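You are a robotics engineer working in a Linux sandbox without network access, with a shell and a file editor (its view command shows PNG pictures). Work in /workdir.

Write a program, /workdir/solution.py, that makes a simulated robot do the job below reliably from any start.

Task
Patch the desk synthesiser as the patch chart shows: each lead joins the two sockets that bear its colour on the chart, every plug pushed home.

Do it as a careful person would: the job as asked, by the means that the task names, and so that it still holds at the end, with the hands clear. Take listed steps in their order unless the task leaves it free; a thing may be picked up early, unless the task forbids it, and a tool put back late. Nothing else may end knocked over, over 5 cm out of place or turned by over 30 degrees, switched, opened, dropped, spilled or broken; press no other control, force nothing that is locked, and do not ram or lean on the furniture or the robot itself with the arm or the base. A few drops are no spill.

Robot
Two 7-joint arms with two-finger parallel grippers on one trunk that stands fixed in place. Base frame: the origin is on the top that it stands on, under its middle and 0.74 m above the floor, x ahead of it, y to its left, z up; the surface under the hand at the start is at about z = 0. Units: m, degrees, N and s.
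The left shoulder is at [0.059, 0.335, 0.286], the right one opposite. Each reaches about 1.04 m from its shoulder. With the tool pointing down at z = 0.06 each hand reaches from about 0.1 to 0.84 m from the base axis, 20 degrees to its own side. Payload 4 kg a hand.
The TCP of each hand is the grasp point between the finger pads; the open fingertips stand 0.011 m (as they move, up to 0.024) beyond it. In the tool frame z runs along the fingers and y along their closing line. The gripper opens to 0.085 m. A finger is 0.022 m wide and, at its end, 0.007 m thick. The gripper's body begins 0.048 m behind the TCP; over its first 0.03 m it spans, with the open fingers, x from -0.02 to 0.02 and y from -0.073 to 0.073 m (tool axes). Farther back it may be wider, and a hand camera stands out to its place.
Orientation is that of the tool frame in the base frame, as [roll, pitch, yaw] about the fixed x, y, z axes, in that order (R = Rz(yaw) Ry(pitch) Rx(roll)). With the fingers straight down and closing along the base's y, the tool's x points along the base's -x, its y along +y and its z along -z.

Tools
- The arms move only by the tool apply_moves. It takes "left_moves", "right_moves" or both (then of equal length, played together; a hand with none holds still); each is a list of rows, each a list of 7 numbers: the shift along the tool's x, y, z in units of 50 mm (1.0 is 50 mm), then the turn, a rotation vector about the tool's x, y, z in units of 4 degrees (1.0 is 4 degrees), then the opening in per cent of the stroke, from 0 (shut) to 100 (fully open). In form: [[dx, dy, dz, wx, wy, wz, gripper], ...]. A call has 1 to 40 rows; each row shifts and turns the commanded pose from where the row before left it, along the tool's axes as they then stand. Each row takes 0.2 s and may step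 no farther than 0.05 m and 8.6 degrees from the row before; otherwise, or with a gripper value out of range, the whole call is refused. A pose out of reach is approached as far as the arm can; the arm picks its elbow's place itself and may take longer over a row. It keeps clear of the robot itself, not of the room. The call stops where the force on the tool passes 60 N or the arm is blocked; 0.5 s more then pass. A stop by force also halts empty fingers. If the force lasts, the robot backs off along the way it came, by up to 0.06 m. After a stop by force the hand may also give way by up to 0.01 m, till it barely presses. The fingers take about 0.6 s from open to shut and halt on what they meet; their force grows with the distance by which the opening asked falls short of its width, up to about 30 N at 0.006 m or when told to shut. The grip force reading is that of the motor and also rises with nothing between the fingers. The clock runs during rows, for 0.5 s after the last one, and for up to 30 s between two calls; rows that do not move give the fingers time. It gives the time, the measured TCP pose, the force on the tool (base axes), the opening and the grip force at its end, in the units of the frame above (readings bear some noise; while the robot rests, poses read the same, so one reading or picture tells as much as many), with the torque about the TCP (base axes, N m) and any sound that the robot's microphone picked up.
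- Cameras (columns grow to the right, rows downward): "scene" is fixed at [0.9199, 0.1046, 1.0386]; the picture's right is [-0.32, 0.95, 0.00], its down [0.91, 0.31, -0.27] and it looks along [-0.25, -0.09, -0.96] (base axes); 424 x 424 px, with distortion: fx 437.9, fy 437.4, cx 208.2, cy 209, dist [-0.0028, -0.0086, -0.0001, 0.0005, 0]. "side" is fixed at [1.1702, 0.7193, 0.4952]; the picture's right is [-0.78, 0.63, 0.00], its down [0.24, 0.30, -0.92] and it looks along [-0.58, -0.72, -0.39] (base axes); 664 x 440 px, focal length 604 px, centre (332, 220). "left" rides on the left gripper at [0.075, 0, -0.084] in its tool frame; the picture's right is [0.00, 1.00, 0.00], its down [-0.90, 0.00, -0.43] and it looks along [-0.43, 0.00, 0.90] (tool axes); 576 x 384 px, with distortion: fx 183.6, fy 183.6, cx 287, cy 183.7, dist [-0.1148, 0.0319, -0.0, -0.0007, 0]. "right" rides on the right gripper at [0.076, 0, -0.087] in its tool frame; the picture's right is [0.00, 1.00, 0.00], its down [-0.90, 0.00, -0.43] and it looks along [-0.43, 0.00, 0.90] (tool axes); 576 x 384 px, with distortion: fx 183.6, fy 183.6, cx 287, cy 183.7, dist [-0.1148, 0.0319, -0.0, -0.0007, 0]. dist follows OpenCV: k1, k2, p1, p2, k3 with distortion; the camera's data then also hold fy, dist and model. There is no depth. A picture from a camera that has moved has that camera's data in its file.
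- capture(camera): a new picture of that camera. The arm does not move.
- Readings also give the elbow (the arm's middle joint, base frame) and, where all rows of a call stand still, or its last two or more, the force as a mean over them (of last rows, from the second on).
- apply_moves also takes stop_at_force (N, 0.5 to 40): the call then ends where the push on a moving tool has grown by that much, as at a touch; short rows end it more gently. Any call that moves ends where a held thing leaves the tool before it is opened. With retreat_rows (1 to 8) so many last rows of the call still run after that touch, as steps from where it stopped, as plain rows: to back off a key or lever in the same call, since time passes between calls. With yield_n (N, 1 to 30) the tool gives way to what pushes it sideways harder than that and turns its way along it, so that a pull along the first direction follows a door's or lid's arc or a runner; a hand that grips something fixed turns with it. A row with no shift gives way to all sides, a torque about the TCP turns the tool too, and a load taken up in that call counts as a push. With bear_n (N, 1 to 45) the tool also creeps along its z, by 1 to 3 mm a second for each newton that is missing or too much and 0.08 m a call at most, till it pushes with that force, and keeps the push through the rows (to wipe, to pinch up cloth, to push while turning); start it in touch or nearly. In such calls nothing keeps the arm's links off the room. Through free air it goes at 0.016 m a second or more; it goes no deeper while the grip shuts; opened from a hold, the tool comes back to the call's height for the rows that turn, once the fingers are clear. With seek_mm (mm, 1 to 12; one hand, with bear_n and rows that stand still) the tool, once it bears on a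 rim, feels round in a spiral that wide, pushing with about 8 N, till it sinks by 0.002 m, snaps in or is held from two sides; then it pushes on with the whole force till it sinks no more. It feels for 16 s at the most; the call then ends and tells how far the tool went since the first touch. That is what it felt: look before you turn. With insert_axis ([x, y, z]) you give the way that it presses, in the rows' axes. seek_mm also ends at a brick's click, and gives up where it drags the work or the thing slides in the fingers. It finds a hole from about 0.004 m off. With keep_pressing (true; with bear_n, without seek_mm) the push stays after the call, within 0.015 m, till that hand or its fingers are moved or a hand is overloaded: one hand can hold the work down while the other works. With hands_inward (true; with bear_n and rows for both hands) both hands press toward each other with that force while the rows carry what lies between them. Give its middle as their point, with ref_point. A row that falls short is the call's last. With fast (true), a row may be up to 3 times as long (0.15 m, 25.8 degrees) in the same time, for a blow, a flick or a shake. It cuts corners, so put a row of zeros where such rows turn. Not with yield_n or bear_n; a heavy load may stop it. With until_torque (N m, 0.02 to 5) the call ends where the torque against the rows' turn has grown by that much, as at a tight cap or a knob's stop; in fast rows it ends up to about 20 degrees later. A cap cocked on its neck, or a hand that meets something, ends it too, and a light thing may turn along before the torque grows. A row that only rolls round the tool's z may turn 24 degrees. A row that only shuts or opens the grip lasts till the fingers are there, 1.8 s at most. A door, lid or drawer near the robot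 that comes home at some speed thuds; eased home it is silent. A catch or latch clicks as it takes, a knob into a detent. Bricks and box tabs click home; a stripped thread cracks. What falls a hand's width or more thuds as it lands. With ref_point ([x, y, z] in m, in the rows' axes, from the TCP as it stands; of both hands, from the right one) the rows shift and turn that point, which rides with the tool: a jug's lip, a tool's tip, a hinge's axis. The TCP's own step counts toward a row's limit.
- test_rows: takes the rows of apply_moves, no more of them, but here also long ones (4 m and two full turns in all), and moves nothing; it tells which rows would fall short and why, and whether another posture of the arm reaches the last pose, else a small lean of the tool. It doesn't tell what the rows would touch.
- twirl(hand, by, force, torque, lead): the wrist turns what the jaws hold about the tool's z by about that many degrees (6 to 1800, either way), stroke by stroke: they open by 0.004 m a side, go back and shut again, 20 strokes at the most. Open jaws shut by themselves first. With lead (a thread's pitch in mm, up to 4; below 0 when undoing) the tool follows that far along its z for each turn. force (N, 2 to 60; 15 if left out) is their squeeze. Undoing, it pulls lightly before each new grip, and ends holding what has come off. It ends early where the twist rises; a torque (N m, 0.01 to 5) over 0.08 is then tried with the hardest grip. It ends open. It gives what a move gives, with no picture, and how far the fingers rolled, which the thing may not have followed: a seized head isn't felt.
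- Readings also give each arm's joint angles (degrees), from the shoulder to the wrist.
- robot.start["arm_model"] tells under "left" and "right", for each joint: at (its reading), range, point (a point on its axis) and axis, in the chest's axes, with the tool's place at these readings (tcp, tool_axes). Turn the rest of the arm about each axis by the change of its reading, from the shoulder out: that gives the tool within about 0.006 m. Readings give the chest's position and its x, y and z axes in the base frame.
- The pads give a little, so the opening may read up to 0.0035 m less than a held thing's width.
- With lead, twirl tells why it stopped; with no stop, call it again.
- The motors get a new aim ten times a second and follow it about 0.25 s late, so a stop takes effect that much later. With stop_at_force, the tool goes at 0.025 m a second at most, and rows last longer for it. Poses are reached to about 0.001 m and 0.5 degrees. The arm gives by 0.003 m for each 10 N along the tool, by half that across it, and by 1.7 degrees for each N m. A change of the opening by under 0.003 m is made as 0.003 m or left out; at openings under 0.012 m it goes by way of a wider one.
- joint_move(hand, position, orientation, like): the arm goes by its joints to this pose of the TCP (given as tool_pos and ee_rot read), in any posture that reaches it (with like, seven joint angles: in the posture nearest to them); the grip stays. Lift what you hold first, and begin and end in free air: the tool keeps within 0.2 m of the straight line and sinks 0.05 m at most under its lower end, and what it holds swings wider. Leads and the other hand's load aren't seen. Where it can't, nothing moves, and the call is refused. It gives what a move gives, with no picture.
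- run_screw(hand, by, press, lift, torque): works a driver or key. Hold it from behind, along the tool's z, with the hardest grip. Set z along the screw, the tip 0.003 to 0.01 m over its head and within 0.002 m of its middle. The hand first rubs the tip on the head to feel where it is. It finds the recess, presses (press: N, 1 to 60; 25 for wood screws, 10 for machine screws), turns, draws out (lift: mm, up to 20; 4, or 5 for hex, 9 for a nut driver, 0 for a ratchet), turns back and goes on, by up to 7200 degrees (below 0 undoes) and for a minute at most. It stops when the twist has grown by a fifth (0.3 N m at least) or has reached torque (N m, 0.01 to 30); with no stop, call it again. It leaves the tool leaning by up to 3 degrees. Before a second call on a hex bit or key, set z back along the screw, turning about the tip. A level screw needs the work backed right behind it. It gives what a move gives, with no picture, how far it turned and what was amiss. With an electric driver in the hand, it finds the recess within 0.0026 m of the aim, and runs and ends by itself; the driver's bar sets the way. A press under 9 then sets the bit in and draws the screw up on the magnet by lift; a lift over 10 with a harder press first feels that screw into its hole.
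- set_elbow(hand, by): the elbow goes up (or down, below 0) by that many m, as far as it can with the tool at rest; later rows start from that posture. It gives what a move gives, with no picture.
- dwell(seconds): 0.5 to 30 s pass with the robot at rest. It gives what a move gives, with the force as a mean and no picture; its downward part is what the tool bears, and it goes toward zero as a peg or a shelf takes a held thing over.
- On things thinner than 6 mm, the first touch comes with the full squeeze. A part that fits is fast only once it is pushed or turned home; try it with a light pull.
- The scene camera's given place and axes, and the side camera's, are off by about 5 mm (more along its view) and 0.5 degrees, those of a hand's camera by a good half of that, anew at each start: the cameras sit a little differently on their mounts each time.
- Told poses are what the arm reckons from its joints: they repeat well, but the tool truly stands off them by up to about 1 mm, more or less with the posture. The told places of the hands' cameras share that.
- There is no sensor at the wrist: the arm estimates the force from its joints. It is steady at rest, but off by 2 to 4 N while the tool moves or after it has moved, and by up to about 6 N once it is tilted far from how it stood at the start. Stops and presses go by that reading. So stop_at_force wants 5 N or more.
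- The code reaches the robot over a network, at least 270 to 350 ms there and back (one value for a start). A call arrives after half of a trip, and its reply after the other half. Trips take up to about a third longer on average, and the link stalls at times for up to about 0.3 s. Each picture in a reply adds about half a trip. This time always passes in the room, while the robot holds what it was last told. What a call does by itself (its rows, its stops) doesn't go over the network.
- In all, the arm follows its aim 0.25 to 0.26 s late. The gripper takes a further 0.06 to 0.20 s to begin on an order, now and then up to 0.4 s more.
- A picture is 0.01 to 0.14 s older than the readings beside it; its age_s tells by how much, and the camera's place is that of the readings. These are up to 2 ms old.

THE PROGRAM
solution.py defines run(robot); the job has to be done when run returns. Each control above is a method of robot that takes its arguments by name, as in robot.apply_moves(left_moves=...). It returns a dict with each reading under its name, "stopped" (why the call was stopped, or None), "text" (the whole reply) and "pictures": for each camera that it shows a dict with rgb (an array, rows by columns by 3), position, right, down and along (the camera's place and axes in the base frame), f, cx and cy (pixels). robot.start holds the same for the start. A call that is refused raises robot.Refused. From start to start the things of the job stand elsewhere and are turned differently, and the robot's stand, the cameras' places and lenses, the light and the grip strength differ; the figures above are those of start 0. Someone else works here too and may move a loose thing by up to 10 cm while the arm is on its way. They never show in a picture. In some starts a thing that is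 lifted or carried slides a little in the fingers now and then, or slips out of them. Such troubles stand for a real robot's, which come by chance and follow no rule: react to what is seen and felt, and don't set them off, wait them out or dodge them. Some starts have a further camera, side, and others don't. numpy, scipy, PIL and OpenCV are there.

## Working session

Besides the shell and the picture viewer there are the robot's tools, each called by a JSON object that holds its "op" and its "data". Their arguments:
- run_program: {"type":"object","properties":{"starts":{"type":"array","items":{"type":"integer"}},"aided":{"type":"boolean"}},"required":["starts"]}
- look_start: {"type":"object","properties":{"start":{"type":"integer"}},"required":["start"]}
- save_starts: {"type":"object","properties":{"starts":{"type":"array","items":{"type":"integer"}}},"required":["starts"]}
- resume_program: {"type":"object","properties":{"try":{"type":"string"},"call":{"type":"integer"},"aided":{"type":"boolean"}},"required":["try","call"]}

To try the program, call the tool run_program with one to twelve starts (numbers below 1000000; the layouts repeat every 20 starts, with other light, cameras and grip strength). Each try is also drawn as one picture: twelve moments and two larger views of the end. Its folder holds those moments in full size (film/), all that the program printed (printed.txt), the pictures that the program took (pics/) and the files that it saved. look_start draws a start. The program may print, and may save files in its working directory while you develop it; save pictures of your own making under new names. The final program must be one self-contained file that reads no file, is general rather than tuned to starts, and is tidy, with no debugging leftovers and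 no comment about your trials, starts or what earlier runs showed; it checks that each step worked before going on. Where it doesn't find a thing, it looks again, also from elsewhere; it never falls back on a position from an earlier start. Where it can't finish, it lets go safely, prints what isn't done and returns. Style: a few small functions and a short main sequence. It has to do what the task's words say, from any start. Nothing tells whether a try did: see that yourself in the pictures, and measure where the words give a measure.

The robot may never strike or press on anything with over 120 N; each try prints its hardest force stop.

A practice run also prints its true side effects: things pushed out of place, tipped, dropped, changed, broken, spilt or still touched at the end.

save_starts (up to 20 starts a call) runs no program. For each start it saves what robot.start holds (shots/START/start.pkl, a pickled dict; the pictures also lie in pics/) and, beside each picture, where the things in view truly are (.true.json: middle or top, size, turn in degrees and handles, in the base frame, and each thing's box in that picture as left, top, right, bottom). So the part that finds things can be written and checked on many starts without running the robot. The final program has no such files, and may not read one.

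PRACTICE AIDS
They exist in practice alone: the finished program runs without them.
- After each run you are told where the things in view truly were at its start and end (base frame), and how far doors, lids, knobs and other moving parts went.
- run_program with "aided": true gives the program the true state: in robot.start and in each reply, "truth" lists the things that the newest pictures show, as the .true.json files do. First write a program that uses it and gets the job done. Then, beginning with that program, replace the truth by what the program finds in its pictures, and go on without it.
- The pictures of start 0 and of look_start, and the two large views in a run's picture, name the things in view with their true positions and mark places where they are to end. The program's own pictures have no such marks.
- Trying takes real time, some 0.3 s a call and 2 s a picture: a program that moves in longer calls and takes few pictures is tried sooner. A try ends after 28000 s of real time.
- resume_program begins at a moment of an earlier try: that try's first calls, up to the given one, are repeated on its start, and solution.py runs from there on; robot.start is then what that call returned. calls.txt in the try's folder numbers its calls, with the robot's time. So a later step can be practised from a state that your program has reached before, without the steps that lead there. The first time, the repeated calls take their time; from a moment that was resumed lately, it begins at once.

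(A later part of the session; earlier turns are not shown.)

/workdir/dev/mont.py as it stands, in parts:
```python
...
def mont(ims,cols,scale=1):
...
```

```bash
cd /workdir; cat solution.py; cat dev/t3.py; cat dev/t4.py; cat dev/show.py dev/mont.py
```

```text
import numpy as np, cv2, pickle, time
from scipy.spatial.transform import Rotation as Rot
UP=np.array([0,0,1.])
def unit(v): v=np.asarray(v,float); return v/np.linalg.norm(v)
class B:
    def __init__(s,robot):
        s.r=robot; s.last=robot.start; s.grip={h:100 if robot.start[h+'_gripper_width']>0.012 else 0 for h in('left','right')}; s.n=0; s.log=[]
    def pose(s,h):
        return np.array(s.last[h+'_tool_pos']),Rot.from_euler('xyz',s.last[h+'_ee_rot'],degrees=True).as_matrix()
    def rows(s,h,p,R,n):
        p0,R0=s.pose(h); w=Rot.from_matrix(R0.T@R).as_rotvec()/n; out=[]
        for k in range(n):
            Rk=R0@Rot.from_rotvec(w*k).as_matrix()
            out.append([*(Rk.T@(p-p0)/n/0.05),*(np.degrees(w)/4),s.grip[h]])
        return [[float(x) for x in r] for r in out]
    def move(s,step=0.04,turn=8,hold=0,kw={},**goals):
        n=1
        for h,(p,R) in goals.items():
            p0,R0=s.pose(h)
            n=max(n,int(np.ceil(np.linalg.norm(p-p0)/step)),int(np.ceil(np.degrees(Rot.from_matrix(R0.T@R).magnitude())/turn)))
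        a={h+'_moves':s.rows(h,np.array(p,float),R,n)+[[0]*6+[s.grip[h]]]*hold for h,(p,R) in goals.items()}
        t=time.time(); s.last=s.r.apply_moves(**a,**kw)
        for h,(p,R) in goals.items():
            p0,R0=s.pose(h)
            print('move',h,n,'err',np.round((p0-p)*1000,1),round(np.degrees(Rot.from_matrix(R0.T@R).magnitude()),2),'F',s.last[h+'_contact_force'],'w',s.last[h+'_gripper_width'],'q',s.last[h+'_joint angles'],s.last['stopped'],'clock',s.last['clock'],'real',round(time.time()-t,1),list(s.last.get('pictures',{})))
    def setgrip(s,h,g):
        s.grip[h]=g; s.last=s.r.apply_moves(**{h+'_moves':[[0]*6+[g]]})
        print('grip',h,g,s.last[h+'_gripper_width'],s.last[h+'_grasp_force'],s.last[h+'_contact_force'])
    def cap(s,c,tag=''):
        t=time.time(); r=s.r.capture(camera=c); p=dict(r['pictures'][c]); 
        p['state']={k:v for k,v in s.last.items() if k not in('pictures','text')}; p['truth']=r.get('truth'); p['cam']=c;p['tag']=tag
        s.log.append(p); print('cap',len(s.log)-1,c,tag,round(time.time()-t,1),list(r.keys()) if len(s.log)==1 else ''); pickle.dump(s.log,open('log.pkl','wb')); return p
def frame(z,x):
    z=unit(z); x=unit(np.asarray(x,float)-z*np.dot(x,z)); return np.stack([x,np.cross(z,x),z],1)
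def tilt(deg,yaw=0):
    return (Rot.from_euler('z',yaw,degrees=True)*Rot.from_euler('y',deg,degrees=True)).as_matrix()@np.diag([-1.,1,-1])
def plugs(b,col):
    return [(t['centre'],t['tilt'],t['yaw']) for t in b.last['truth'] if t['name']==col+' plug']
def ins_frame(az,al):
    h=np.array([np.cos(np.radians(az)),np.sin(np.radians(az)),0]); al=np.radians(al)
    return frame(-np.cos(al)*UP-np.sin(al)*h,h)
import io,contextlib
def run(robot):
    b=B(robot); out=[]; t0=time.time()
    def th(n): return [t for t in b.last['truth'] if t['name']==n]
    with contextlib.redirect_stdout(io.StringIO()):
        b.move(left=([0.4,0.4,0.36],tilt(0)),right=([0.5,-0.3,0.25],tilt(0,-45)))
        b.last=dict(b.last,truth=robot.capture(camera='scene')['truth'])
        for col in ('blue',):
            for tries in range(3):
                c=np.array(th(col+' plug')[0]['centre']); K=np.array(th(col+' patch lead')[0]['corners'])
                a=c-K[np.argmin(np.linalg.norm(K-c,axis=1))];a[2]=0;a=unit(a)
                yaw=np.degrees(np.arctan2(-a[1],-a[0])); yaw=(yaw+160)%180-160
                R=tilt(0,yaw); b.grip['right']=35
                b.move(right=([c[0],c[1],0.08],R)); b.last=dict(b.last,truth=robot.capture(camera='scene')['truth'])
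                if min(np.linalg.norm(np.array(t['centre'])-c) for t in th(col+' plug'))<0.002:break
                out.append('moved')
            b.move(right=([c[0],c[1],0.0255],R),step=0.015,hold=2);b.setgrip('right',0)
            def note(tag):
                p,R=b.pose('right');P=sorted([(np.linalg.norm(np.array(t['centre'])-p),t) for t in th(col+' plug')],key=lambda x:x[0])
                out.append(f"{tag} {b.last['clock']} w{b.last['right_gripper_width']} {(R.T@(np.array(P[0][1]['centre'])-p)*1000).round()} {P[0][1]['tilt']} B {(np.array(P[-1][1]['centre'])*1000).round()} {P[-1][1]['tilt']} {[l for l in b.last['text'].split(chr(10)) if not l.startswith(('left','right','chest','clock'))]}")
            note('grip')
            b.move(right=([c[0],c[1],0.38],R),step=0.025);note('lift')
            for k in range(12):
                b.last=robot.dwell(seconds=0.9);note('rest')
            for k in range(8):
                b.move(right=([c[0],c[1]-0.1*(1-k%2),0.38+0.05*(k%3)],R),step=0.015);note('carry')
    open('out.txt','w').write('\n'.join(out)); print(round(t0),round(time.time()-t0))
import sys;sys.path.insert(0,'dev')
from mont import *
from geo import *
from base import *
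from scipy.optimize import least_squares
L=pickle.load(open('runs/002_start0/log.pkl','rb'))
def grid(v):
    c,r=np.meshgrid(np.arange(5)-2,np.arange(3)-1);
    P=np.stack([r.ravel()*v[4],c.ravel()*v[5],0*c.ravel()],1)
    return P@Rot.from_euler('z',v[3]).as_matrix().T+v[:3]
def corr(p,d):
    R=np.stack([p['right'],p['down'],p['along']],1);q=dict(p);q['position']=p['position']+R@d[:3];R=R@Rot.from_rotvec(d[3:]).as_matrix()
    q['right'],q['down'],q['along']=R.T;return q
v=np.array([0.593,0.062,0.04,-0.03,0.0425,0.057]);d=np.zeros(6)
r=np.hypot(*np.mgrid[-32:33,-32:33])*0.25
T=(np.clip((r-6.2)/0.8,-1,1)).astype(np.float32)
for it in range(3):
    obs=[]
    for i in (2,3,4,5,6):
        p=corr(L[i],d)
        for k,s in enumerate(grid(v)):
            im=ortho(p,s[0]-0.014,s[0]+0.0141,s[1]-0.014,s[1]+0.0141,s[2],0.00025).mean(2).astype(np.float32)
            m=cv2.matchTemplate(im,T,cv2.TM_CCOEFF_NORMED);a,b=np.unravel_index(m.argmax(),m.shape)
            if m.max()>0.5 and im.min()>0 and np.percentile(im,15)>90: obs.append((i,k,proj(p,s+np.array([a-24,b-24,0])*0.00025)))
    def res(x):
        G=grid(x[:6]);C={i:corr(L[i],x[6:]) for i in range(2,7)}
        return np.r_[np.concatenate([proj(C[i],G[k])-uv for i,k,uv in obs]),x[6:9]/0.003*0.3,x[9:]/0.005*0.3]
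    s=least_squares(res,np.r_[v,d],loss='soft_l1',f_scale=0.5,x_scale=0.001);v,d=s.x[:6],s.x[6:]
    print(len(obs),np.round(v,4),np.round(d,4),np.median(np.abs(s.fun)))
print(grid(v).round(4))
for i in range(2,7): print(i,np.round(np.mean([s.fun[2*j:2*j+2] for j,o in enumerate(obs) if o[0]==i],0),2))
p=corr(L[6],d)
cv2.imwrite('view/a.png',mont([ortho(p,0.48,0.56,-0.2,-0.11,0.005,0.0001)[...,::-1],cv2.resize(L[6]['rgb'][110:230,390:525,::-1],(900,800),interpolation=cv2.INTER_CUBIC)],2,0.8))
import sys;sys.path.insert(0,'dev')
from mont import *
from geo import *
from base import *
from scipy.optimize import least_squares
L=pickle.load(open('runs/002_start0/log.pkl','rb'))
p=L[1]
pts={(0,1):(1094,468),(2,0):(1290,451),(1,1):(1170,496),(3,0):(1385,481),(2,1):(1255,527),(4,0):(1492,515),(0,2):(1065,534),(1,2):(1138,567),(2,2):(1221,601),(3,1):(1349,560),(3,2):(1314,639),(4,1):(1454,598),(0,0):(1123,400),(1,0):(1202,424),(4,2):(1416,681)}
kn={1:(1229,362),2:(1319,386),3:(1416,412),4:(1525,442)}
def W(v,a,s):
    R=Rot.from_euler('z',v[2]).as_matrix(); a=np.asarray(a,float);s=np.asarray(s,float)
    return np.stack([-s*np.cos(v[3]),a+0*s,s*np.sin(v[3])],-1)@R.T+[v[0],v[1],0.001]
def res(v):
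    r=[proj(p,W(v,(c-2)*v[4],v[6]+(2-k)*v[5]))-(np.array(uv)+.5)/2.5+.5 for (c,k),uv in pts.items()]
    r+=[proj(p,W(v,(c-2)*v[4],v[7]))-(np.array(uv)+.5)/2.5+.5 for c,uv in kn.items()]
    r+=[proj(p,W(v,sg*v[8],0))-(np.array(uv)+.5)/2.5+.5 for sg,uv in((-1,(993,574)),(1,(1464,787)))]
    return np.concatenate(r)
s=least_squares(res,[0.34,0.13,0,1.0,0.07,0.05,0.05,0.2,0.2]);v=s.x;print(v.round(4),np.degrees(v[3]),np.abs(s.fun).max())
A,S=np.meshgrid(np.arange(-0.24,0.24,0.0008),np.arange(0.34,-0.02,-0.0008))
ims=[]
for q in (L[1],L[0]):
    uv=proj(q,W(v,A,S)).astype(np.float32); im=cv2.remap(q['rgb'],uv[...,0],uv[...,1],cv2.INTER_CUBIC)[...,::-1].copy()
    for k in range(0,341,20): cv2.putText(im,str(k),(0,int((340-k)/.8)+3),0,0.35,(0,0,255))
    ims.append(im)
q=dict(L[2]);d=np.array([-0.0013,0.0012,-0.0041,-0.0053,-0.0019,0.005]);R=np.stack([q['right'],q['down'],q['along']],1);q['position']=q['position']+R@d[:3];q['right'],q['down'],q['along']=(R@Rot.from_rotvec(d[3:]).as_matrix()).T
V,U=np.meshgrid(np.arange(-0.18,0.18,0.0006),np.arange(-0.15,0.12,0.0006))
uv=proj(q,np.stack([U,V,0*U],-1)@Rot.from_euler('z',-0.0365).as_matrix().T+[0.5913,0.0583,0.0515]).astype(np.float32)
im=cv2.remap(q['rgb'],uv[...,0],uv[...,1],cv2.INTER_CUBIC)[...,::-1].copy()
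for k in range(-140,120,10): cv2.putText(im,str(k),(0,int((k+150)/.6)+3),0,0.35,(0,0,255));cv2.line(im,(30,int((k+150)/.6)),(70,int((k+150)/.6)),(0,0,255))
for k in range(-160,180,20): cv2.putText(im,str(k),(int((k+180)/.6)-10,10),0,0.35,(0,0,255));cv2.line(im,(int((k+180)/.6),12),(int((k+180)/.6),60),(0,0,255))
cv2.imwrite('view/a.png',mont(ims+[im],3))
import sys;sys.path.insert(0,'dev')
from mont import *
import pickle,glob
d=sys.argv[1] if sys.argv[1]!='last' else sorted(glob.glob('runs/*'))[-1]
L=pickle.load(open(d+'/log.pkl','rb'))
idx=eval(sys.argv[2]);cols=int(sys.argv[3]);sc=float(sys.argv[4]);crop=eval(sys.argv[5]) if len(sys.argv)>5 else None
ims=[]
for i in idx:
    im=L[i]['rgb'][...,::-1]
    if L[i]['cam']=='side': im=im[120:360,220:580]
    elif crop: im=im[crop[0]:crop[1],crop[2]:crop[3]]
    ims.append(im)
cv2.imwrite('view/a.png',mont(ims,cols,sc))
import cv2,numpy as np,sys
def mont(ims,cols,scale=1):
    ims=[cv2.resize(i,None,fx=scale,fy=scale,interpolation=cv2.INTER_CUBIC if scale>1 else cv2.INTER_AREA) for i in ims]
    h=max(i.shape[0] for i in ims);w=max(i.shape[1] for i in ims)
    rows=(len(ims)+cols-1)//cols
    o=np.zeros((rows*h,cols*w,3),np.uint8)
    for k,i in enumerate(ims):
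        o[k//cols*h:k//cols*h+i.shape[0],k%cols*w:k%cols*w+i.shape[1]]=i
    return o
```

```bash
cd /workdir; cat > dev/v0.py <<'E'
import sys;sys.path.insert(0,'dev')
from mont import *
import pickle
ims=[pickle.load(open(f'shots/{i}/start.pkl','rb'))['pictures']['scene']['rgb'][...,::-1] for i in range(20)]
cv2.imwrite('view/a.png',mont(ims,5,0.9))
s=pickle.load(open('shots/0/start.pkl','rb'));print({k:(v if k not in('pictures',) else {c:{a:b for a,b in p.items() if a!='rgb'} for c,p in v.items()}) for k,v in s.items()})
E
python3 dev/v0.py; ls shots/0 shots/0/pics; cat shots/0/pics/*scene.true.json | head -c 2500
```

```text
{'stopped': None, 'text': 'clock: 0.0\nleft_tool_pos: [0.4274, 0.1699, 0.2666]\nleft_ee_rot: [-180.0, 0.0, 180.0]\nleft_contact_force: [0.0, 0.0, 0.0]\nleft_ft_torque: [0.0, 0.0, 0.0]\nleft_gripper_width: 0.0852\nleft_grasp_force: 0.0\nleft_joint angles: [-8.0, 20.0, -42.5, 95.7, 14.2, 69.8, 142.2]\nleft_elbow: [0.1981, 0.356, 0.6829]\nright_tool_pos: [0.4841, -0.2472, 0.2897]\nright_ee_rot: [180.0, 0.0, 179.9]\nright_contact_force: [0.0, 0.0, 0.0]\nright_ft_torque: [0.0, 0.0, 0.0]\nright_gripper_width: 0.0852\nright_grasp_force: 0.2\nright_joint angles: [-30.3, 33.1, -69.0, 86.5, 31.0, 81.7, 140.0]\nright_elbow: [0.2491, -0.452, 0.642]\nchest position: [-0.0002, 0.0, 0.2858]\nchest axes: [[1.0, -0.0002, 0.0], [0.0002, 1.0, 0.0], [0.0, 0.0, 1.0]]', 'clock': 0.0, 'left_tool_pos': [0.4274, 0.1699, 0.2666], 'left_ee_rot': [-180.0, 0.0, 180.0], 'left_contact_force': [0.0, 0.0, 0.0], 'left_ft_torque': [0.0, 0.0, 0.0], 'left_gripper_width': 0.0852, 'left_grasp_force': 0.0, 'left_joint angles': [-8.0, 20.0, -42.5, 95.7, 14.2, 69.8, 142.2], 'left_elbow': [0.1981, 0.356, 0.6829], 'right_tool_pos': [0.4841, -0.2472, 0.2897], 'right_ee_rot': [180.0, 0.0,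 179.9], 'right_contact_force': [0.0, 0.0, 0.0], 'right_ft_torque': [0.0, 0.0, 0.0], 'right_gripper_width': 0.0852, 'right_grasp_force': 0.2, 'right_joint angles': [-30.3, 33.1, -69.0, 86.5, 31.0, 81.7, 140.0], 'right_elbow': [0.2491, -0.452, 0.642], 'chest position': [-0.0002, 0.0, 0.2858], 'chest axes': [[1.0, -0.0002, 0.0], [0.0002, 1.0, 0.0], [0.0, 0.0, 1.0]], 'pictures': {'scene': {'position': array([0.9199, 0.1046, 1.0386]), 'right': array([-0.3222,  0.9467,  0.    ]), 'down': array([ 0.9126,  0.3106, -0.2659]), 'along': array([-0.2517, -0.0857, -0.964 ]), 'f': 437.9, 'cx': 208.2, 'cy': 209.0, 'fy': 437.4, 'dist': array([-0.0028, -0.0086, -0.0001,  0.0005,  0.    ]), 'model': 'radial', 'age_s': 0.027}, 'right': {'position': array([ 0.408 , -0.2471,  0.3766]), 'right': array([0.0019, 1.    , 0.0011]), 'down': array([ 0.9025, -0.0023,  0.4306]), 'along': array([ 4.306e-01,  1.000e-04, -9.025e-01]), 'f': 183.6, 'cx': 287.0, 'cy': 183.7, 'fy': 183.6, 'dist': array([-0.1148,  0.0319, -0.    , -0.0007,  0.    ]), 'model': 'radial', 'age_s': 0.03}, 'left': {'position': array([0.3525, 0.1701, 0.3504]), 'right': array([8.e-04, 1.e+00, 1.e-04]), 'down': array([ 9.022e-01, -7.000e-04,  4.314e-01]), 'along': array([ 4.314e-01, -2.000e-04, -9.022e-01]), 'f': 183.6, 'cx': 287.0, 'cy': 183.7, 'fy': 183.6, 'dist': array([-0.1148,  0.0319, -0.    , -0.0007,  0.    ]), 'model': 'radial', 'age_s': 0.041}, 'side': {'position': array([1.1702, 0.7193, 0.4952]), 'right': array([-0.7787,  0.6273,  0.    ]), 'down': array([ 0.2425,  0.3011, -0.9222]), 'along': array([-0.5786, -0.7182, -0.3866]), 'f': 604.4, 'cx': 332.0, 'cy': 220.0, 'age_s': 0.038}}, 'arm_model': {'left': {'at': [-7.96, 19.99, -42.51, 95.7, 14.25, 69.85, 142.22], 'range': [[-175.0, 175.0], [-126.0, 126.0], [-175.0, 175.0],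 [2.0, 145.0], [-175.0, 175.0], [-117.0, 117.0], [-175.0, 175.0]], 'point': [[0.06, 0.33, -0.1283], [0.0593, 0.3353, 0.0], [0.1296, 0.3516, 0.1977], [0.1975, 0.3563, 0.3969], [0.3488, 0.2313, 0.3267], [0.4273, 0.1702, 0.2902], [0.4273, 0.17, 0.1228]], 'axis': [[0.0, 0.0, -1.0], [-0.1385, 0.9904, 0.0], [0.3386, 0.0474, 0.9398], [0.5268, 0.818, -0.231], [0.7422, -0.5751, -0.344], [0.6125, 0.7904, 0.0], [0.0004, -0.0003, -1.0]], 'slides': [False, False, False, False, False, False, False], 'tcp': [0.4273, 0.17, -0.0193], 'tool_axes': [[-1.0, 0.0, -0.0004], [0.0, 1.0, -0.0003], [0.0004, -0.0003, -1.0]]}, 'right': {'at': [-30.34, 33.11, -68.97, 86.51, 30.98, 81.68, 139.97], 'range': [[-175.0, 175.0], [-126.0, 126.0], [-175.0, 175.0], [2.0, 145.0], [-175.0, 175.0], [-117.0, 117.0], [-175.0, 175.0]], 'point': [[0.06, -0.33, -0.1283], [0.0573, -0.3346, 0.0], [0.1532, -0.3982, 0.1763], [0.2493, -0.4517, 0.3557], [0.4042, -0.3147, 0.3288], [0.4844, -0.2473, 0.3135], [0.4842, -0.2471, 0.1461]], 'axis': [[0.0, 0.0, 1.0], [0.5051, 0.8631, 0.0], [-0.4714, 0.2759, -0.8376], [-0.4935, 0.7046, 0.5098], [-0.7583, -0.6357, 0.1446], [-0.6424, 0.7664, 0.0005], [0.0003, -0.0004, 1.0]], 'slides': [False, False, False, False, False, False, False], 'tcp': [0.4842, -0.247, 0.004], 'tool_axes': [[-1.0, 0.0011, 0.0004], [0.0011, 1.0, 0.0004], [-0.0003, 0.0004, -1.0]]}}}
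shots/0:
pics
start.pkl

shots/0/pics:
000_left.json
000_left.png
000_left.true.json
000_right.json
000_right.png
000_right.true.json
000_scene.json
000_scene.png
000_scene.true.json
000_side.json
000_side.png
000_side.true.json
{"time_s": 0.0, "things": [{"name": "red patch lead", "centre": [0.371, -0.239, 0.002], "corners": [[0.417, -0.188, 0.005], [0.377, -0.17, 0.005], [0.339, -0.279, 0.002], [0.369, -0.292, 0.002]], "top_z": 0.005, "box": [129, 67, 171, 101]}, {"name": "red plug", "centre": [0.427, -0.167, 0.005], "size": [0.01, 0.01, 0.05], "yaw": 165.0, "tilt": 90, "foot_top_z": [0.0, 0.01], "box": [159, 101, 173, 113]}, {"name": "red plug", "centre": [0.386, -0.149, 0.005], "size": [0.01, 0.01, 0.05], "yaw": 158.0, "tilt": 90, "foot_top_z": [0.0, 0.01], "box": [170, 90, 185, 102]}, {"name": "yellow patch lead", "centre": [0.6, 0.36, 0.002], "corners": [[0.655, 0.318, 0.005], [0.583, 0.413, 0.002], [0.558, 0.392, 0.002], [0.619, 0.293, 0.005]], "top_z": 0.005, "box": [321, 218, 373, 249]}, {"name": "yellow plug", "centre": [0.668, 0.299, 0.005], "size": [0.01, 0.01, 0.05], "yaw": -137.0, "tilt": 90, "foot_top_z": [0.0, 0.01], "box": [307, 247, 328, 255]}, {"name": "yellow plug", "centre": [0.632, 0.274, 0.005], "size": [0.01, 0.01, 0.05], "yaw": -142.0, "tilt": 90, "foot_top_z": [0.0, 0.01], "box": [301, 230, 321, 236]}, {"name": "blue patch lead", "centre": [0.531, -0.249, 0.002], "corners": [[0.552, -0.297, 0.002], [0.546, -0.181, 0.005], [0.502, -0.186, 0.005], [0.519, -0.299, 0.002]], "top_z": 0.005, "box": [101, 122, 149, 147]}, {"name": "blue plug", "centre": [0.543, -0.158, 0.005], "size": [0.01, 0.01, 0.05], "yaw": 1.0, "tilt": 90, "foot_top_z": [0.0, 0.01], "box": [144, 144, 163, 150]}, {"name": "blue plug", "centre": [0.499, -0.164, 0.005], "size": [0.01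, 0.01, 0.05], "yaw": -170.0, "tilt": 90, "foot_top_z": [0.0, 0.01], "box": [149, 130, 168, 135]}, {"name": "green patch lead", "centre": [0.473, 0.385, 0.002], "corners": [[0.507, 0.424, 0.002], [0.473, 0.435, 0.002], [0.429, 0.332, 0.005], [0.47, 0.316, 0.005]], "top_z": 0.005, "box": [344, 165, 391, 206]}, {"name": "green plug", "centre": [0.462, 0.295, 0.005], "size": [0.01, 0.01, 0.05], "yaw": 162.0, "tilt": 90, "foot_top_z": [0.0, 0.01], "box": [328, 166, 345, 179]}, {"name": "green plug", "centre": [0.42, 0.311, 0.005], "size": [0.01, 0.01, 0.05], "yaw": -126.0, "tilt": 90, "foot_top_z": [0.0, 0.01], "box": [338, 154, 355, 166]}, {"name": "orange patch lead", "centre": [0.681, -0.242, 0.002], "corners": [[0.7, -0.289, 0.002], [0.697, -0.174, 0.005], [0.653, -0.179, 0.005], [0.671, -0.294, 0.002]], "top_z": 0.005, "box": [81, 175, 130, 202]}, {"name": "orange plug", "centre": [0.694, -0.151, 0.005], "size": [
```

View /workdir/view/a.png

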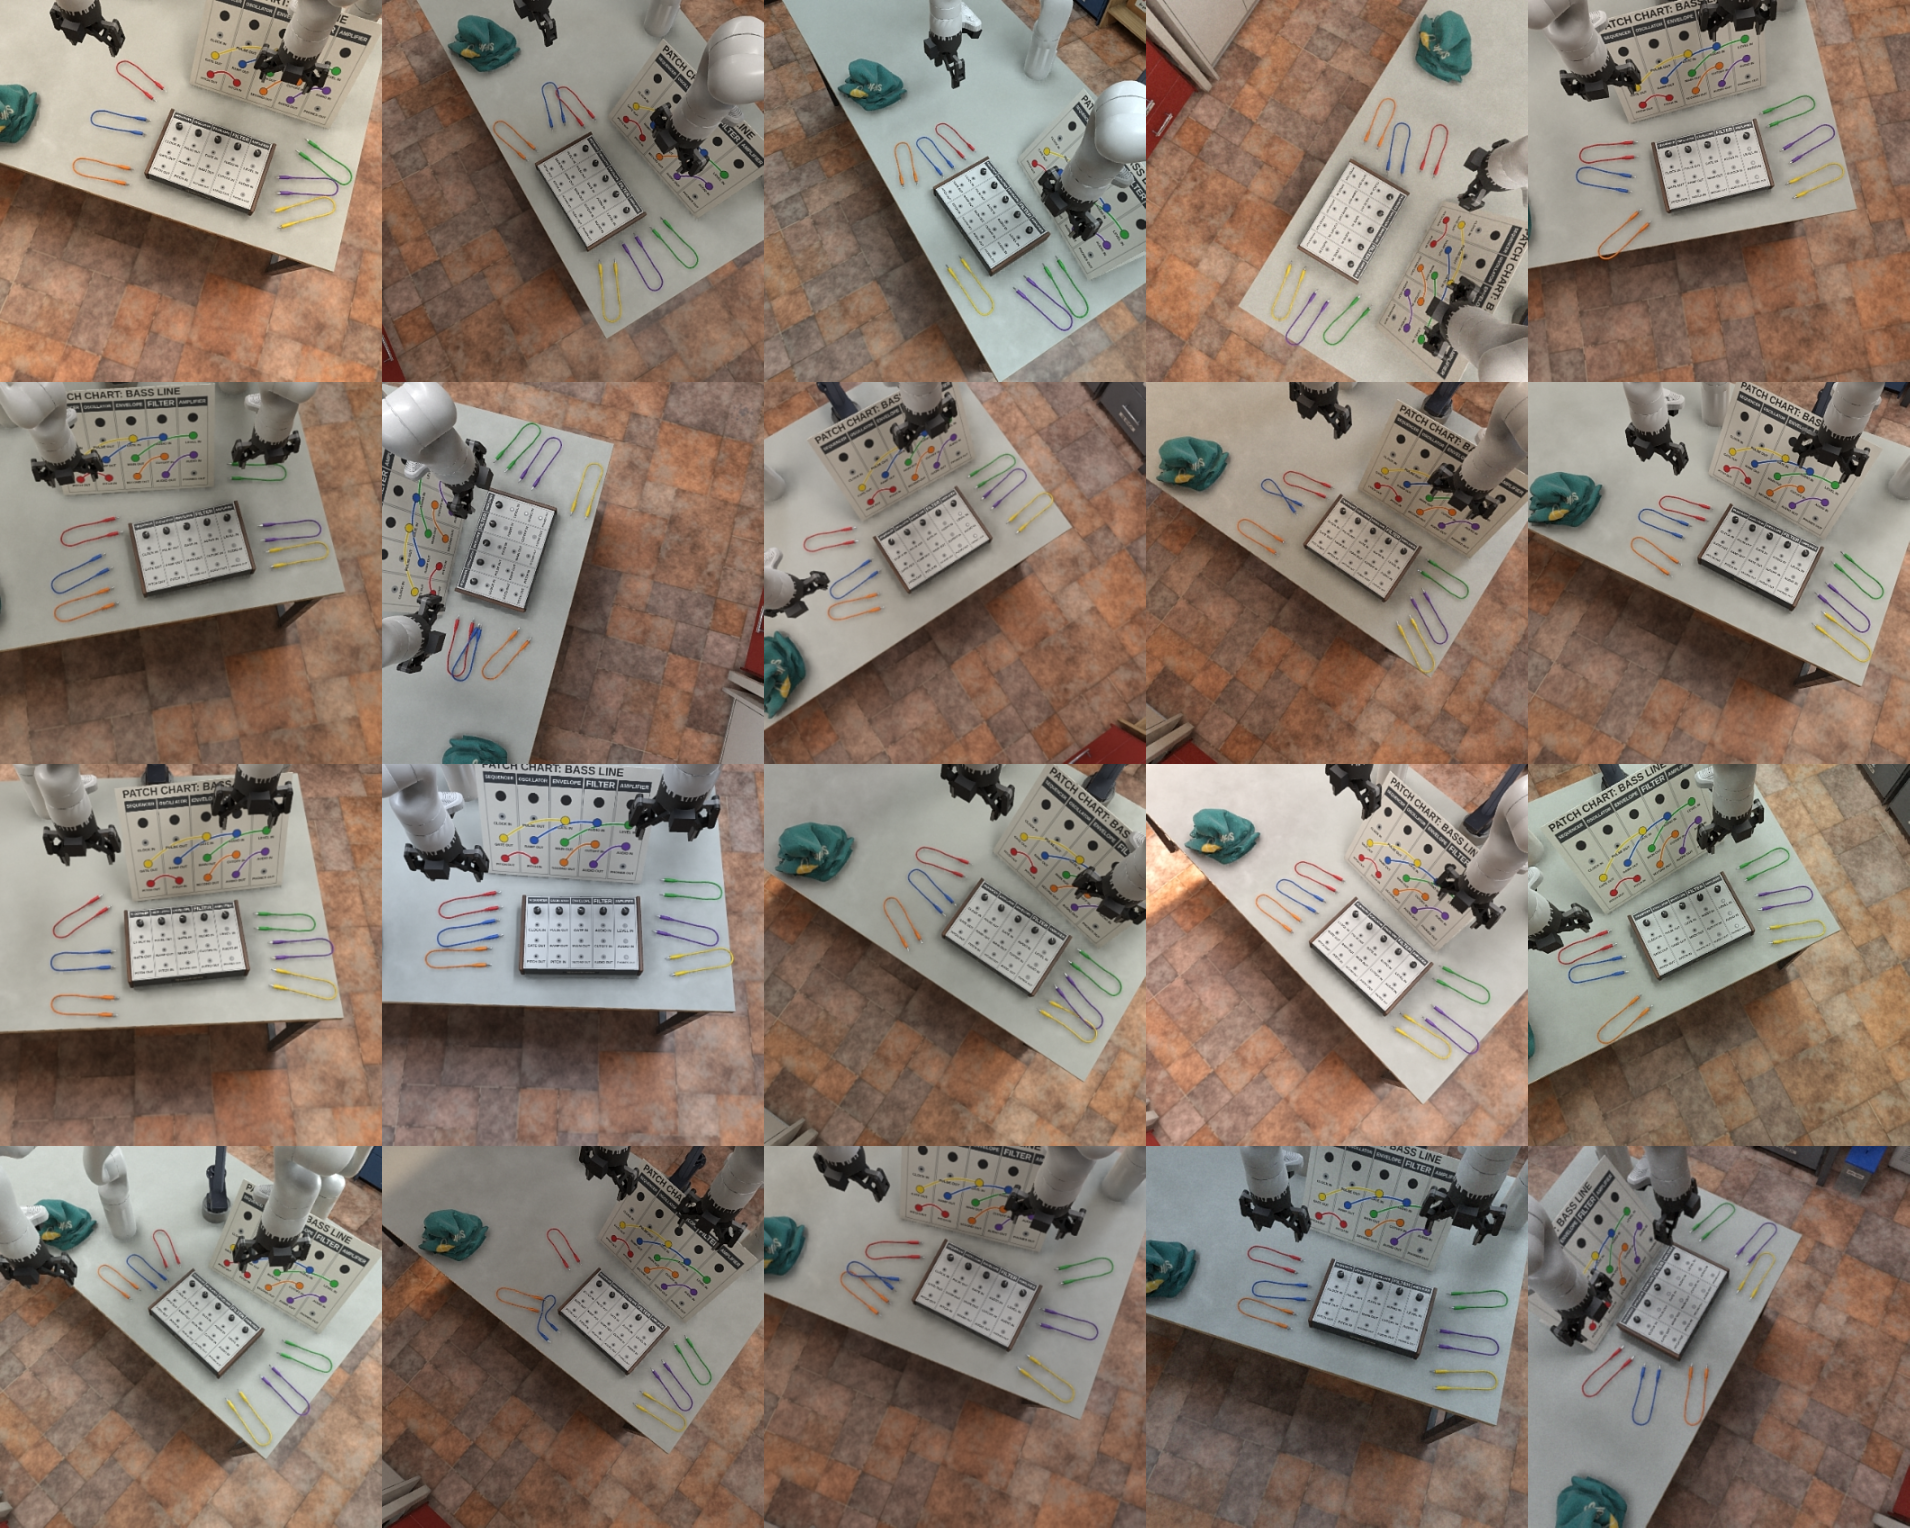

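View /workdir/start0/pics/000_side.png

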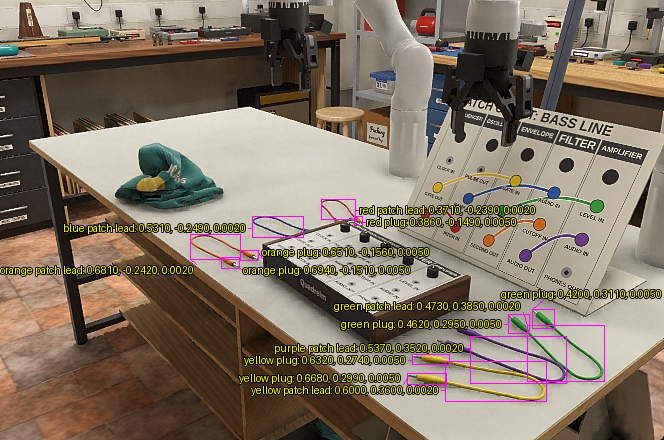

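```bash
cd /workdir; python3 - <<'E'
import pickle,glob
for d in sorted(glob.glob('runs/00*')):
    try: L=pickle.load(open(d+'/log.pkl','rb'))
    except Exception as e: print(d,'none');continue
    print(d,[(i,p['cam'],p['tag']) for i,p in enumerate(L)])
E
cat runs/005_start0/calls.txt | cut -c1-200 | head -30
```

```text
runs/002_start0 [(0, 'scene', ''), (1, 'side', ''), (2, 'right', ''), (3, 'right', ''), (4, 'right', ''), (5, 'right', ''), (6, 'right', ''), (7, 'right', ''), (8, 'right', ''), (9, 'side', ''), (10, 'right', '')]
runs/003_start0 [(0, 'right', ''), (1, 'right', ''), (2, 'right', ''), (3, 'right', ''), (4, 'side', ''), (5, 'right', ''), (6, 'side', ''), (7, 'right', ''), (8, 'side', ''), (9, 'side', ''), (10, 'side', ''), (11, 'side', ''), (12, 'side', ''), (13, 'side', ''), (14, 'side', ''), (15, 'right', '')]
runs/004_start0 [(0, 'left', ''), (1, 'scene', ''), (2, 'left', ''), (3, 'left', ''), (4, 'left', '')]
runs/005_start0 [(0, 'right', ''), (1, 'right', ''), (2, 'left', ''), (3, 'side', ''), (4, 'right', ''), (5, 'left', ''), (6, 'side', ''), (7, 'right', ''), (8, 'left', ''), (9, 'side', '')]
runs/006_start0 [(0, 'right', ''), (1, 'left', ''), (2, 'side', ''), (3, 'right', ''), (4, 'left', ''), (5, 'side', '')]
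runs/007_start0 none
runs/008_start0 [(0, 'right', ''), (1, 'left', ''), (2, 'right', ''), (3, 'left', '')]
runs/009_start0 none
1 3.1 s apply_moves
2 5.5 s apply_moves
3 7.5 s apply_moves
4 8.9 s apply_moves
5 9.2 s capture
6 12.8 s apply_moves
7 16.9 s apply_moves
8 19.3 s apply_moves
9 23.5 s apply_moves
10 23.8 s capture
11 24.3 s capture
12 24.8 s capture
13 26.4 s apply_moves
14 27.8 s apply_moves
15 29.3 s apply_moves
16 30.7 s apply_moves
17 32.1 s apply_moves
18 33.6 s apply_moves
19 35.1 s apply_moves
20 36.5 s apply_moves
21 37.9 s apply_moves
22 39.5 s apply_moves
23 40.9 s apply_moves
24 42.3 s apply_moves
25 43.8 s apply_moves
26 45.2 s apply_moves
27 46.6 s apply_moves
28 48.0 s apply_moves
29 49.5 s apply_moves
30 50.9 s apply_moves
```

```bash
cd /workdir; cat > dev/v1.py <<'E'
import sys;sys.path.insert(0,'dev')
from mont import *
import pickle
L=pickle.load(open('runs/005_start0/log.pkl','rb'))
a=[L[i]['rgb'][...,::-1] for i in (1,2)]
b=[cv2.resize(L[1]['rgb'][160:256,215:359,::-1],None,fx=4,fy=4,interpolation=cv2.INTER_CUBIC),cv2.resize(L[2]['rgb'][130:226,215:359,::-1],None,fx=4,fy=4,interpolation=cv2.INTER_CUBIC)]
cv2.imwrite('view/a.png',mont(a+b,2,1.3))
E
python3 dev/v1.py
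```

```text
(no output)
```

View /workdir/view/a.png

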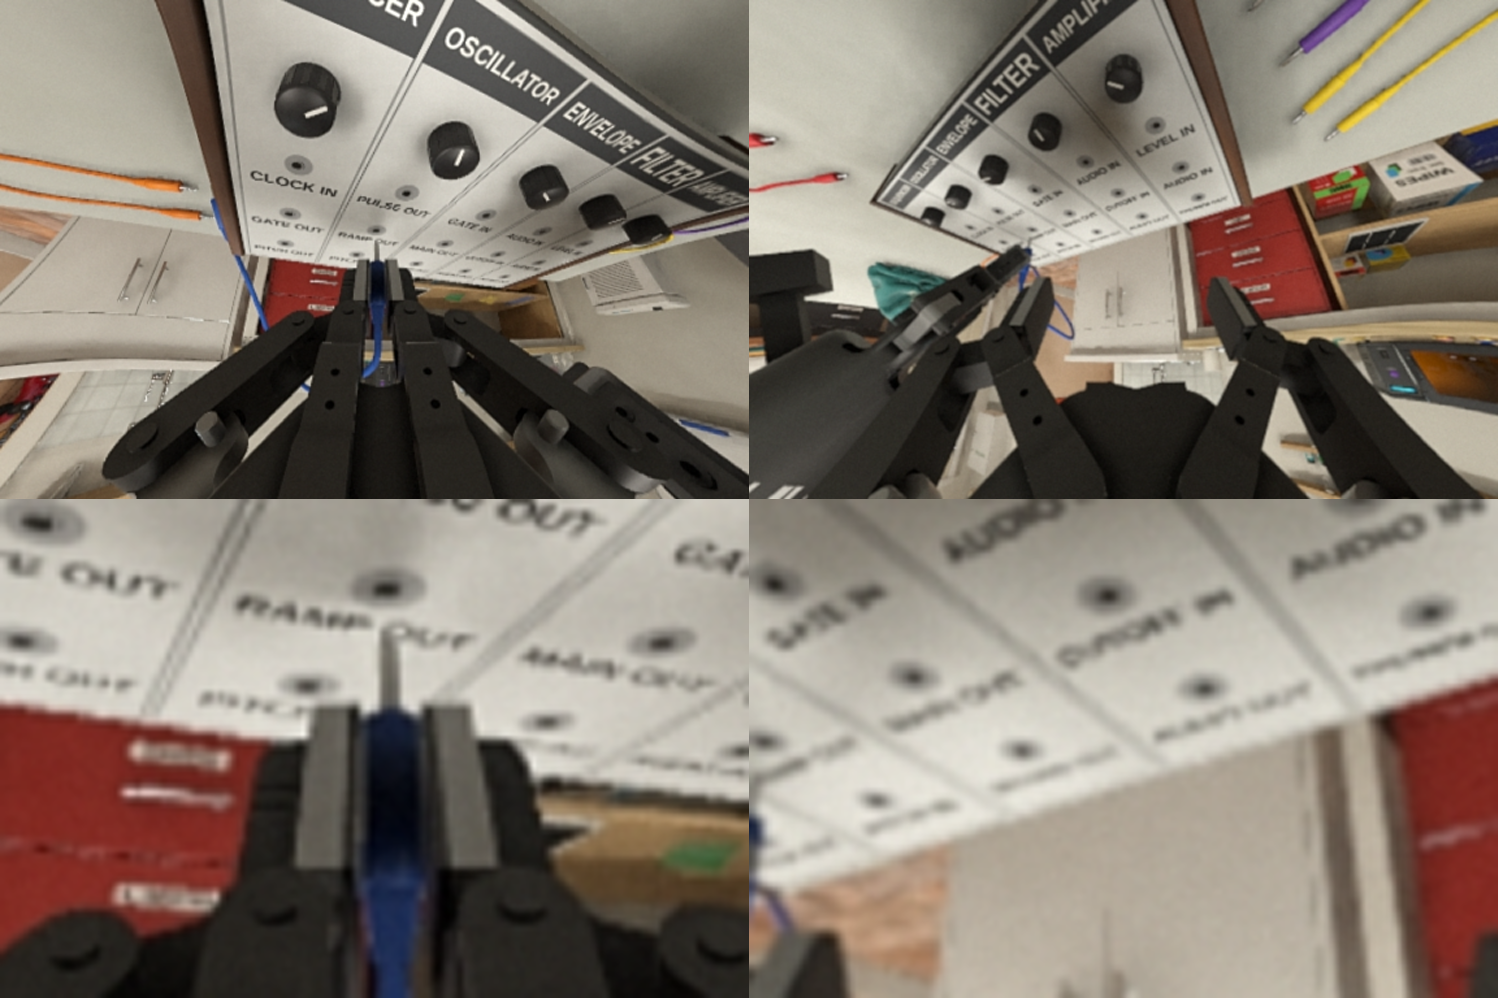

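```bash
cd /workdir; df -h . | tail -1; ls runs/005_start0/pics | head -5; cat runs/005_start0/pics/$(ls runs/005_start0/pics | grep json | grep -v true| tail -1); python3 -c "import cv2,scipy,numpy;print(cv2.__version__,scipy.__version__,numpy.__version__)"; mkdir -p src
cat > src/a_head.py <<'E'
"""Patch the desk synthesiser as its patch chart shows.

Each lead is lifted by one plug so that the other dangles. The hands take the
dangling plugs in turn, tip down, and then push them home one after the other.
Lengths are in metres. A plug's pose is (centre, unit vector toward its tip).
"""
import copy
import itertools

import cv2
import numpy as np
from scipy.optimize import least_squares, minimize
from scipy.spatial.transform import Rotation

UP = np.array([0.0, 0.0, 1.0])
SIDE = {"left": 1, "right": -1}
OTHER = {"left": "right", "right": "left"}
HUES = {"red": 0, "orange": 25, "yellow": 49, "green": 129, "blue": 222, "purple": 275}

# The synthesiser's own frame: x toward its front, origin under the middle socket.
PANEL = 0.052
PLACES = [(row, column) for row in range(3) for column in range(5)]
SOCKETS = np.array([[0.041 * (r - 1), 0.0546 * (c - 2), PANEL] for r, c in PLACES])
KNOBS = np.array([[-0.078, 0.0546 * (c - 2), PANEL + 0.008] for c in range(5)])
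CHART_SLANT = np.radians(60)


class Trouble(Exception):
    """A step did not work out."""


# ---------------------------------------------------------------- geometry

def unit(v):
    return np.asarray(v, float) / np.linalg.norm(v)


def turn(rotation_vector):
    return Rotation.from_rotvec(rotation_vector).as_matrix()


def heading(angle):
    return np.array([np.cos(angle), np.sin(angle), 0.0])


def frame(z, x):
    """Axes, as columns, with z as given and x as near to the given one as can be."""
    z = unit(z)
    x = unit(x - z * np.dot(x, z))
    return np.stack([x, np.cross(z, x), z], axis=1)


def to_base(stand, points):
    """From the frame of a thing that stands at (x, y, z, yaw) to the base frame."""
    return np.asarray(points) @ turn(UP * stand[3]).T + stand[:3]


def from_base(stand, points):
    return (np.asarray(points) - stand[:3]) @ turn(UP * stand[3])


def lattice(xs, ys, zs):
    return np.stack(np.meshgrid(xs, ys, zs, indexing="ij"), axis=-1).reshape(-1, 3)


# ---------------------------------------------------------------- pictures

class View:
    """A white-balanced picture with the place and lens of its camera."""

    def __init__(self, camera, picture):
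        self.camera = camera
        self.place = np.array(picture["position"], float)
        self.axes = frame(picture["along"], np.array(picture["right"], float))
        self.focal = np.array([picture["f"], picture.get("fy") or picture["f"]])
        self.centre = np.array([picture["cx"], picture["cy"]])
        self.dist = np.zeros(5) if picture.get("dist") is None else picture["dist"]
        rgb = picture["rgb"].astype(np.float32)
        top, low = rgb.max(axis=2), rgb.min(axis=2)
        pale = (top - low < 0.3 * top) & (top < 250)
        white = np.median(rgb[pale & (low >= np.percentile(low[pale], 60))], axis=0)
        self.rgb = rgb / white

    def shifted(self, error):
        """The same picture from a camera shifted and turned along its own axes."""
        view = copy.copy(self)
        view.place = self.place + self.axes @ error[:3]
        view.axes = self.axes @ turn(error[3:6])
        return view

    def project(self, points):
        local = (points - self.place) @ self.axes
        depth = np.maximum(local[..., 2], 1e-3)
        x, y = local[..., 0] / depth, local[..., 1] / depth
        k1, k2, p1, p2, k3 = self.dist
        r2 = np.minimum(x * x + y * y, 5.0)
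        gain = 1 + r2 * (k1 + r2 * (k2 + r2 * k3))
        bent = np.stack([x * gain + 2 * p1 * x * y + p2 * (r2 + 2 * x * x),
                         y * gain + 2 * p2 * x * y + p1 * (r2 + 2 * y * y)], axis=-1)
        return np.where((r2 < 5.0)[..., None], bent * self.focal + self.centre, -1e3)

    def sample(self, image, points, outside=np.nan):
        """The image's values where these points are seen."""
        pixels = self.project(points).astype(np.float32).reshape(-1, 2)
        count = len(pixels)
        pixels = np.resize(pixels, (count // 512 + 1, 512, 2))
        values = cv2.remap(image, pixels, None, cv2.INTER_LINEAR, borderValue=(outside,) * 4)
        return values.reshape(-1, *image.shape[2:])[:count].reshape(points.shape[:-1] + image.shape[2:])


def hue_gap(rgb, colour):
    """Degrees of hue between each pixel and a lead's colour."""
    hue = cv2.cvtColor(rgb, cv2.COLOR_RGB2HSV)[..., 0]
    return np.abs((hue - HUES[colour] + 180) % 360 - 180)


E
cat > src/b_survey.py <<'E'
# ---------------------------------------------------------------- synthesiser and chart

def pattern(dark, light):
    """Points of a thing with weights for correlating them with a picture's brightness."""
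    dark, light = np.vstack(dark), np.vstack(light)
    weights = np.r_[np.zeros(len(dark)), np.ones(len(light))]
    return np.vstack([dark, light]), unit(weights - weights.mean())


def on_chart(points):
    """From (way up the slope, way across) to the frame at the chart's lower edge."""
    up, across = np.asarray(points).T[:2]
    return np.stack([-up * np.cos(CHART_SLANT), across, up * np.sin(CHART_SLANT)], axis=-1)


COLUMNS, GAPS, ALONG = np.arange(-2, 3), np.arange(-1.5, 2), np.linspace(-0.07, 0.06, 6)
DISCS = np.array([[0.166 - 0.0582 * r, 0.0778 * (c - 2), 0] for r, c in PLACES])
SYNTH_PATTERN = pattern(
    [KNOBS, KNOBS, lattice([-0.107], np.linspace(-0.13, 0.13, 10), [PANEL]),
     lattice(ALONG, [-0.145, 0.145], [PANEL])],
    [lattice([-0.078, -0.041, 0, 0.041], GAPS * 0.0546, [PANEL]),
     lattice(ALONG, [-0.130, 0.130], [PANEL]), lattice([0.064], COLUMNS * 0.0546, [PANEL])])
CHART_PATTERN = pattern(
    [on_chart(DISCS), on_chart(lattice([0.216, 0.216, 0.258], COLUMNS * 0.0778, [0]))],
    [on_chart(lattice([0.02, 0.078, 0.192, 0.236], COLUMNS * 0.0778, [0])),
     on_chart(lattice([0.05, 0.216], GAPS * 0.0778, [0])),
     on_chart(lattice([0.05, 0.108, 0.166, 0.216], [-0.185, 0.185], [0]))])


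def brightness(view, blur):
    return cv2.GaussianBlur(np.minimum(view.rgb.min(axis=2), 0.9), (0, 0), blur)


def likeness(view, image, thing, stand):
    """How well the picture agrees with the thing's pattern at this stand, up to 1."""
    points, weights = thing
    values = view.sample(image, to_base(stand, points), 0.6)
    return weights @ values / (np.linalg.norm(values - values.mean()) + 0.1)


def find_thing(view, thing):
    """Search the table for a pattern. Gives (likeness, stand)."""
    points, weights = thing
    step, margin, image = 0.005, 56, brightness(view, 1.0)
    xs, ys = np.arange(0.1, 0.9, step), np.arange(-0.55, 0.55, step)
    wide = [np.arange(-margin, len(a) + margin) * step + a[0] for a in (xs, ys)]
    maps = {z: view.sample(image, lattice(*wide, [z]), 0.6).reshape(len(wide[0]), -1)
            for z in set(points[:, 2])}
    found = []
    for yaw in np.radians(np.arange(-99, 100, 3)):
        shifts = np.rint(points @ turn(UP * yaw).T / step).astype(int) + margin
        values = np.stack([maps[z][i:i + len(xs), j:j + len(ys)]
                           for (i, j, _), z in zip(shifts, points[:, 2])])
        score = np.tensordot(weights, values, 1) / (values.std(axis=0) * np.sqrt(len(points)) + 0.1)
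        i, j = np.unravel_index(score.argmax(), score.shape)
        found.append((score[i, j], xs[i], ys[j], yaw))
    _, x, y, yaw = max(found)
    scale = np.array([[0.004, 0, 0, 0], [0, 0.004, 0, 0], [0, 0, 0, 0.02]])
    first = np.array([x, y, 0, yaw])
    best = minimize(lambda d: -likeness(view, image, thing, first + d @ scale), np.zeros(3),
                    method="Nelder-Mead", options={"initial_simplex": np.eye(4, 3, -1), "xatol": 0.05})
    return -best.fun, first + best.x @ scale


def read_chart(view, chart):
    """The two sockets of each colour, or None unless the whole chart reads cleanly."""
    spots = lattice([-0.005, 0, 0.005], [-0.005, 0, 0.005], [0])
    rgb = np.stack([view.sample(view.rgb, to_base(chart, on_chart(disc + spots))) for disc in DISCS])
    if np.isnan(rgb).any():
        return None
    rgb = np.median(rgb, axis=1)
    gaps = {colour: hue_gap(rgb[None], colour)[0] for colour in HUES}
    patches = {}
    for k in np.flatnonzero(np.ptp(rgb, axis=1) > 0.35 * rgb.max(axis=1)):
        patches.setdefault(min(HUES, key=lambda colour: gaps[colour][k]), []).append(int(k))
    return patches if patches and all(len(pair) == 2 for pair in patches.values()) else None


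E
cat > dev/t5.py <<'E'
import sys,pickle,time;sys.path.insert(0,'dev')
from mont import *
exec(open('src/a_head.py').read()+open('src/b_survey.py').read())
for i in range(20):
    s=pickle.load(open(f'shots/{i}/start.pkl','rb'));o=[]
    for c in('scene','side'):
        v=View(c,s['pictures'][c]);t=time.time();a,S=find_thing(v,SYNTH_PATTERN);b,C=find_thing(v,CHART_PATTERN);p=read_chart(v,C)
        o.append(f"{c} {a:.2f} {S[:2].round(3)} {np.degrees(S[3]):.0f} | {b:.2f} {from_base(S,C[:3])[:2].round(3)} {np.degrees(C[3]-S[3]):.0f} {p and len(p)}")
    print(i,*o,round(time.time()-t,1))
E
python3 dev/t5.py
```

```text
/dev/vda        252G  1.6G   80G   2% /
000_left.json
000_left.png
000_right.json
000_right.png
000_scene.json
{"position": [1.1702, 0.7193, 0.4952], "right": [-0.7787, 0.6273, 0.0], "down": [0.2425, 0.3011, -0.9222], "along": [-0.5786, -0.7182, -0.3866], "f": 604.4, "cx": 332.0, "cy": 220.0, "age_s": 0.021}4.12.0 1.16.1 2.3.5
0 scene 0.92 [0.591 0.047] -2 | 0.87 [-0.243  0.069] 0 None side 0.90 [0.599 0.054] 1 | 0.90 [-0.236  0.082] -2 6 0.6
1 scene 0.92 [0.597 0.072] -0 | 0.80 [-0.229  0.023] 9 None side 0.87 [0.609 0.072] 2 | 0.86 [-0.239  0.023] 6 6 0.8
2 scene 0.90 [0.55  0.084] 3 | 0.56 [-0.167  0.095] -10 None side 0.86 [0.54  0.053] 3 | 0.91 [-0.204  0.088] -9 6 0.8
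3 scene 0.91 [0.619 0.025] 0 | 0.72 [-0.229  0.016] 1 None side 0.85 [0.613 0.   ] 1 | 0.91 [-0.243  0.015] 0 6 0.8
4 scene 0.91 [0.57  0.021] 3 | 0.79 [-0.215  0.006] 0 6 side 0.87 [0.582 0.033] 4 | 0.88 [-0.22  -0.002] 2 6 0.7
5 scene 0.90 [0.587 0.102] 3 | 0.76 [-0.232 -0.098] -8 None side 0.88 [0.589 0.113] 3 | 0.86 [-0.22 -0.1 ] -10 6 0.7
6 scene 0.90 [0.509 0.065] -3 | 0.65 [-0.174 -0.022] 6 None side 0.85 [0.51  0.063] 1 | 0.89 [-0.18  -0.019] 4 6 0.7
7 scene 0.90 [0.52  0.003] -1 | 0.71 [-0.196  0.055] -1 None side 0.84 [0.532 0.014] 2 | 0.87 [-0.206  0.055] -5 6 0.6
8 scene 0.91 [0.576 0.067] -0 | 0.75 [-0.197  0.089] 2 None side 0.87 [0.565 0.067] -0 | 0.90 [-0.199  0.08 ] 0 6 0.6
9 scene 0.91 [0.504 0.015] -4 | 0.75 [-0.179 -0.066] -5 6 side 0.89 [0.51 0.01] -2 | 0.90 [-0.201 -0.071] -6 6 0.6
10 scene 0.91 [0.557 0.061] 5 | 0.74 [-0.168  0.077] 0 6 side 0.84 [0.56  0.054] 4 | 0.90 [-0.188  0.077] 1 6 0.5
11 scene 0.91 [0.54  0.009] 1 | 0.83 [-0.201 -0.051] -3 6 side 0.90 [0.537 0.012] 1 | 0.93 [-0.209 -0.057] -4 6 0.6
12 scene 0.92 [0.554 0.013] -1 | 0.80 [-0.193  0.026] -9 None side 0.88 [0.558 0.01 ] 2 | 0.88 [-0.182  0.04 ] -14 6 0.5
13 scene 0.93 [0.589 0.055] 3 | 0.72 [-0.188 -0.07 ] -6 None side 0.89 [0.584 0.063] 3 | 0.92 [-0.207 -0.087] -6 6 0.5
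14 scene 0.90 [0.524 0.012] 0 | 0.81 [-0.207  0.003] 9 6 side 0.89 [0.533 0.006] 1 | 0.91 [-0.206 -0.004] 7 6 0.6
15 scene 0.91 [ 0.453 -0.094] -48 | 0.74 [-0.214  0.072] 10 None side 0.88 [ 0.451 -0.083] -48 | 0.94 [-0.233  0.078] 9 6 0.6
16 scene 0.90 [0.549 0.107] -4 | 0.87 [-0.195 -0.028] -5 6 side 0.89 [0.548 0.112] -4 | 0.92 [-0.212 -0.034] -4 None 0.6
17 scene 0.91 [0.549 0.064] -5 | 0.74 [-0.177 -0.105] 12 None side 0.87 [0.562 0.065] -2 | 0.88 [-0.182 -0.086] 9 6 0.6
18 scene 0.91 [0.512 0.022] -0 | 0.82 [-0.218 -0.082] -5 None side 0.88 [0.523 0.008] 0 | 0.93 [-0.224 -0.092] -4 6 0.6
19 scene 0.87 [0.487 0.007] -1 | 0.63 [-0.153 -0.032] 3 None side 0.90 [ 0.471 -0.001] -0 | 0.88 [-0.177 -0.043] 1 6 0.6
```

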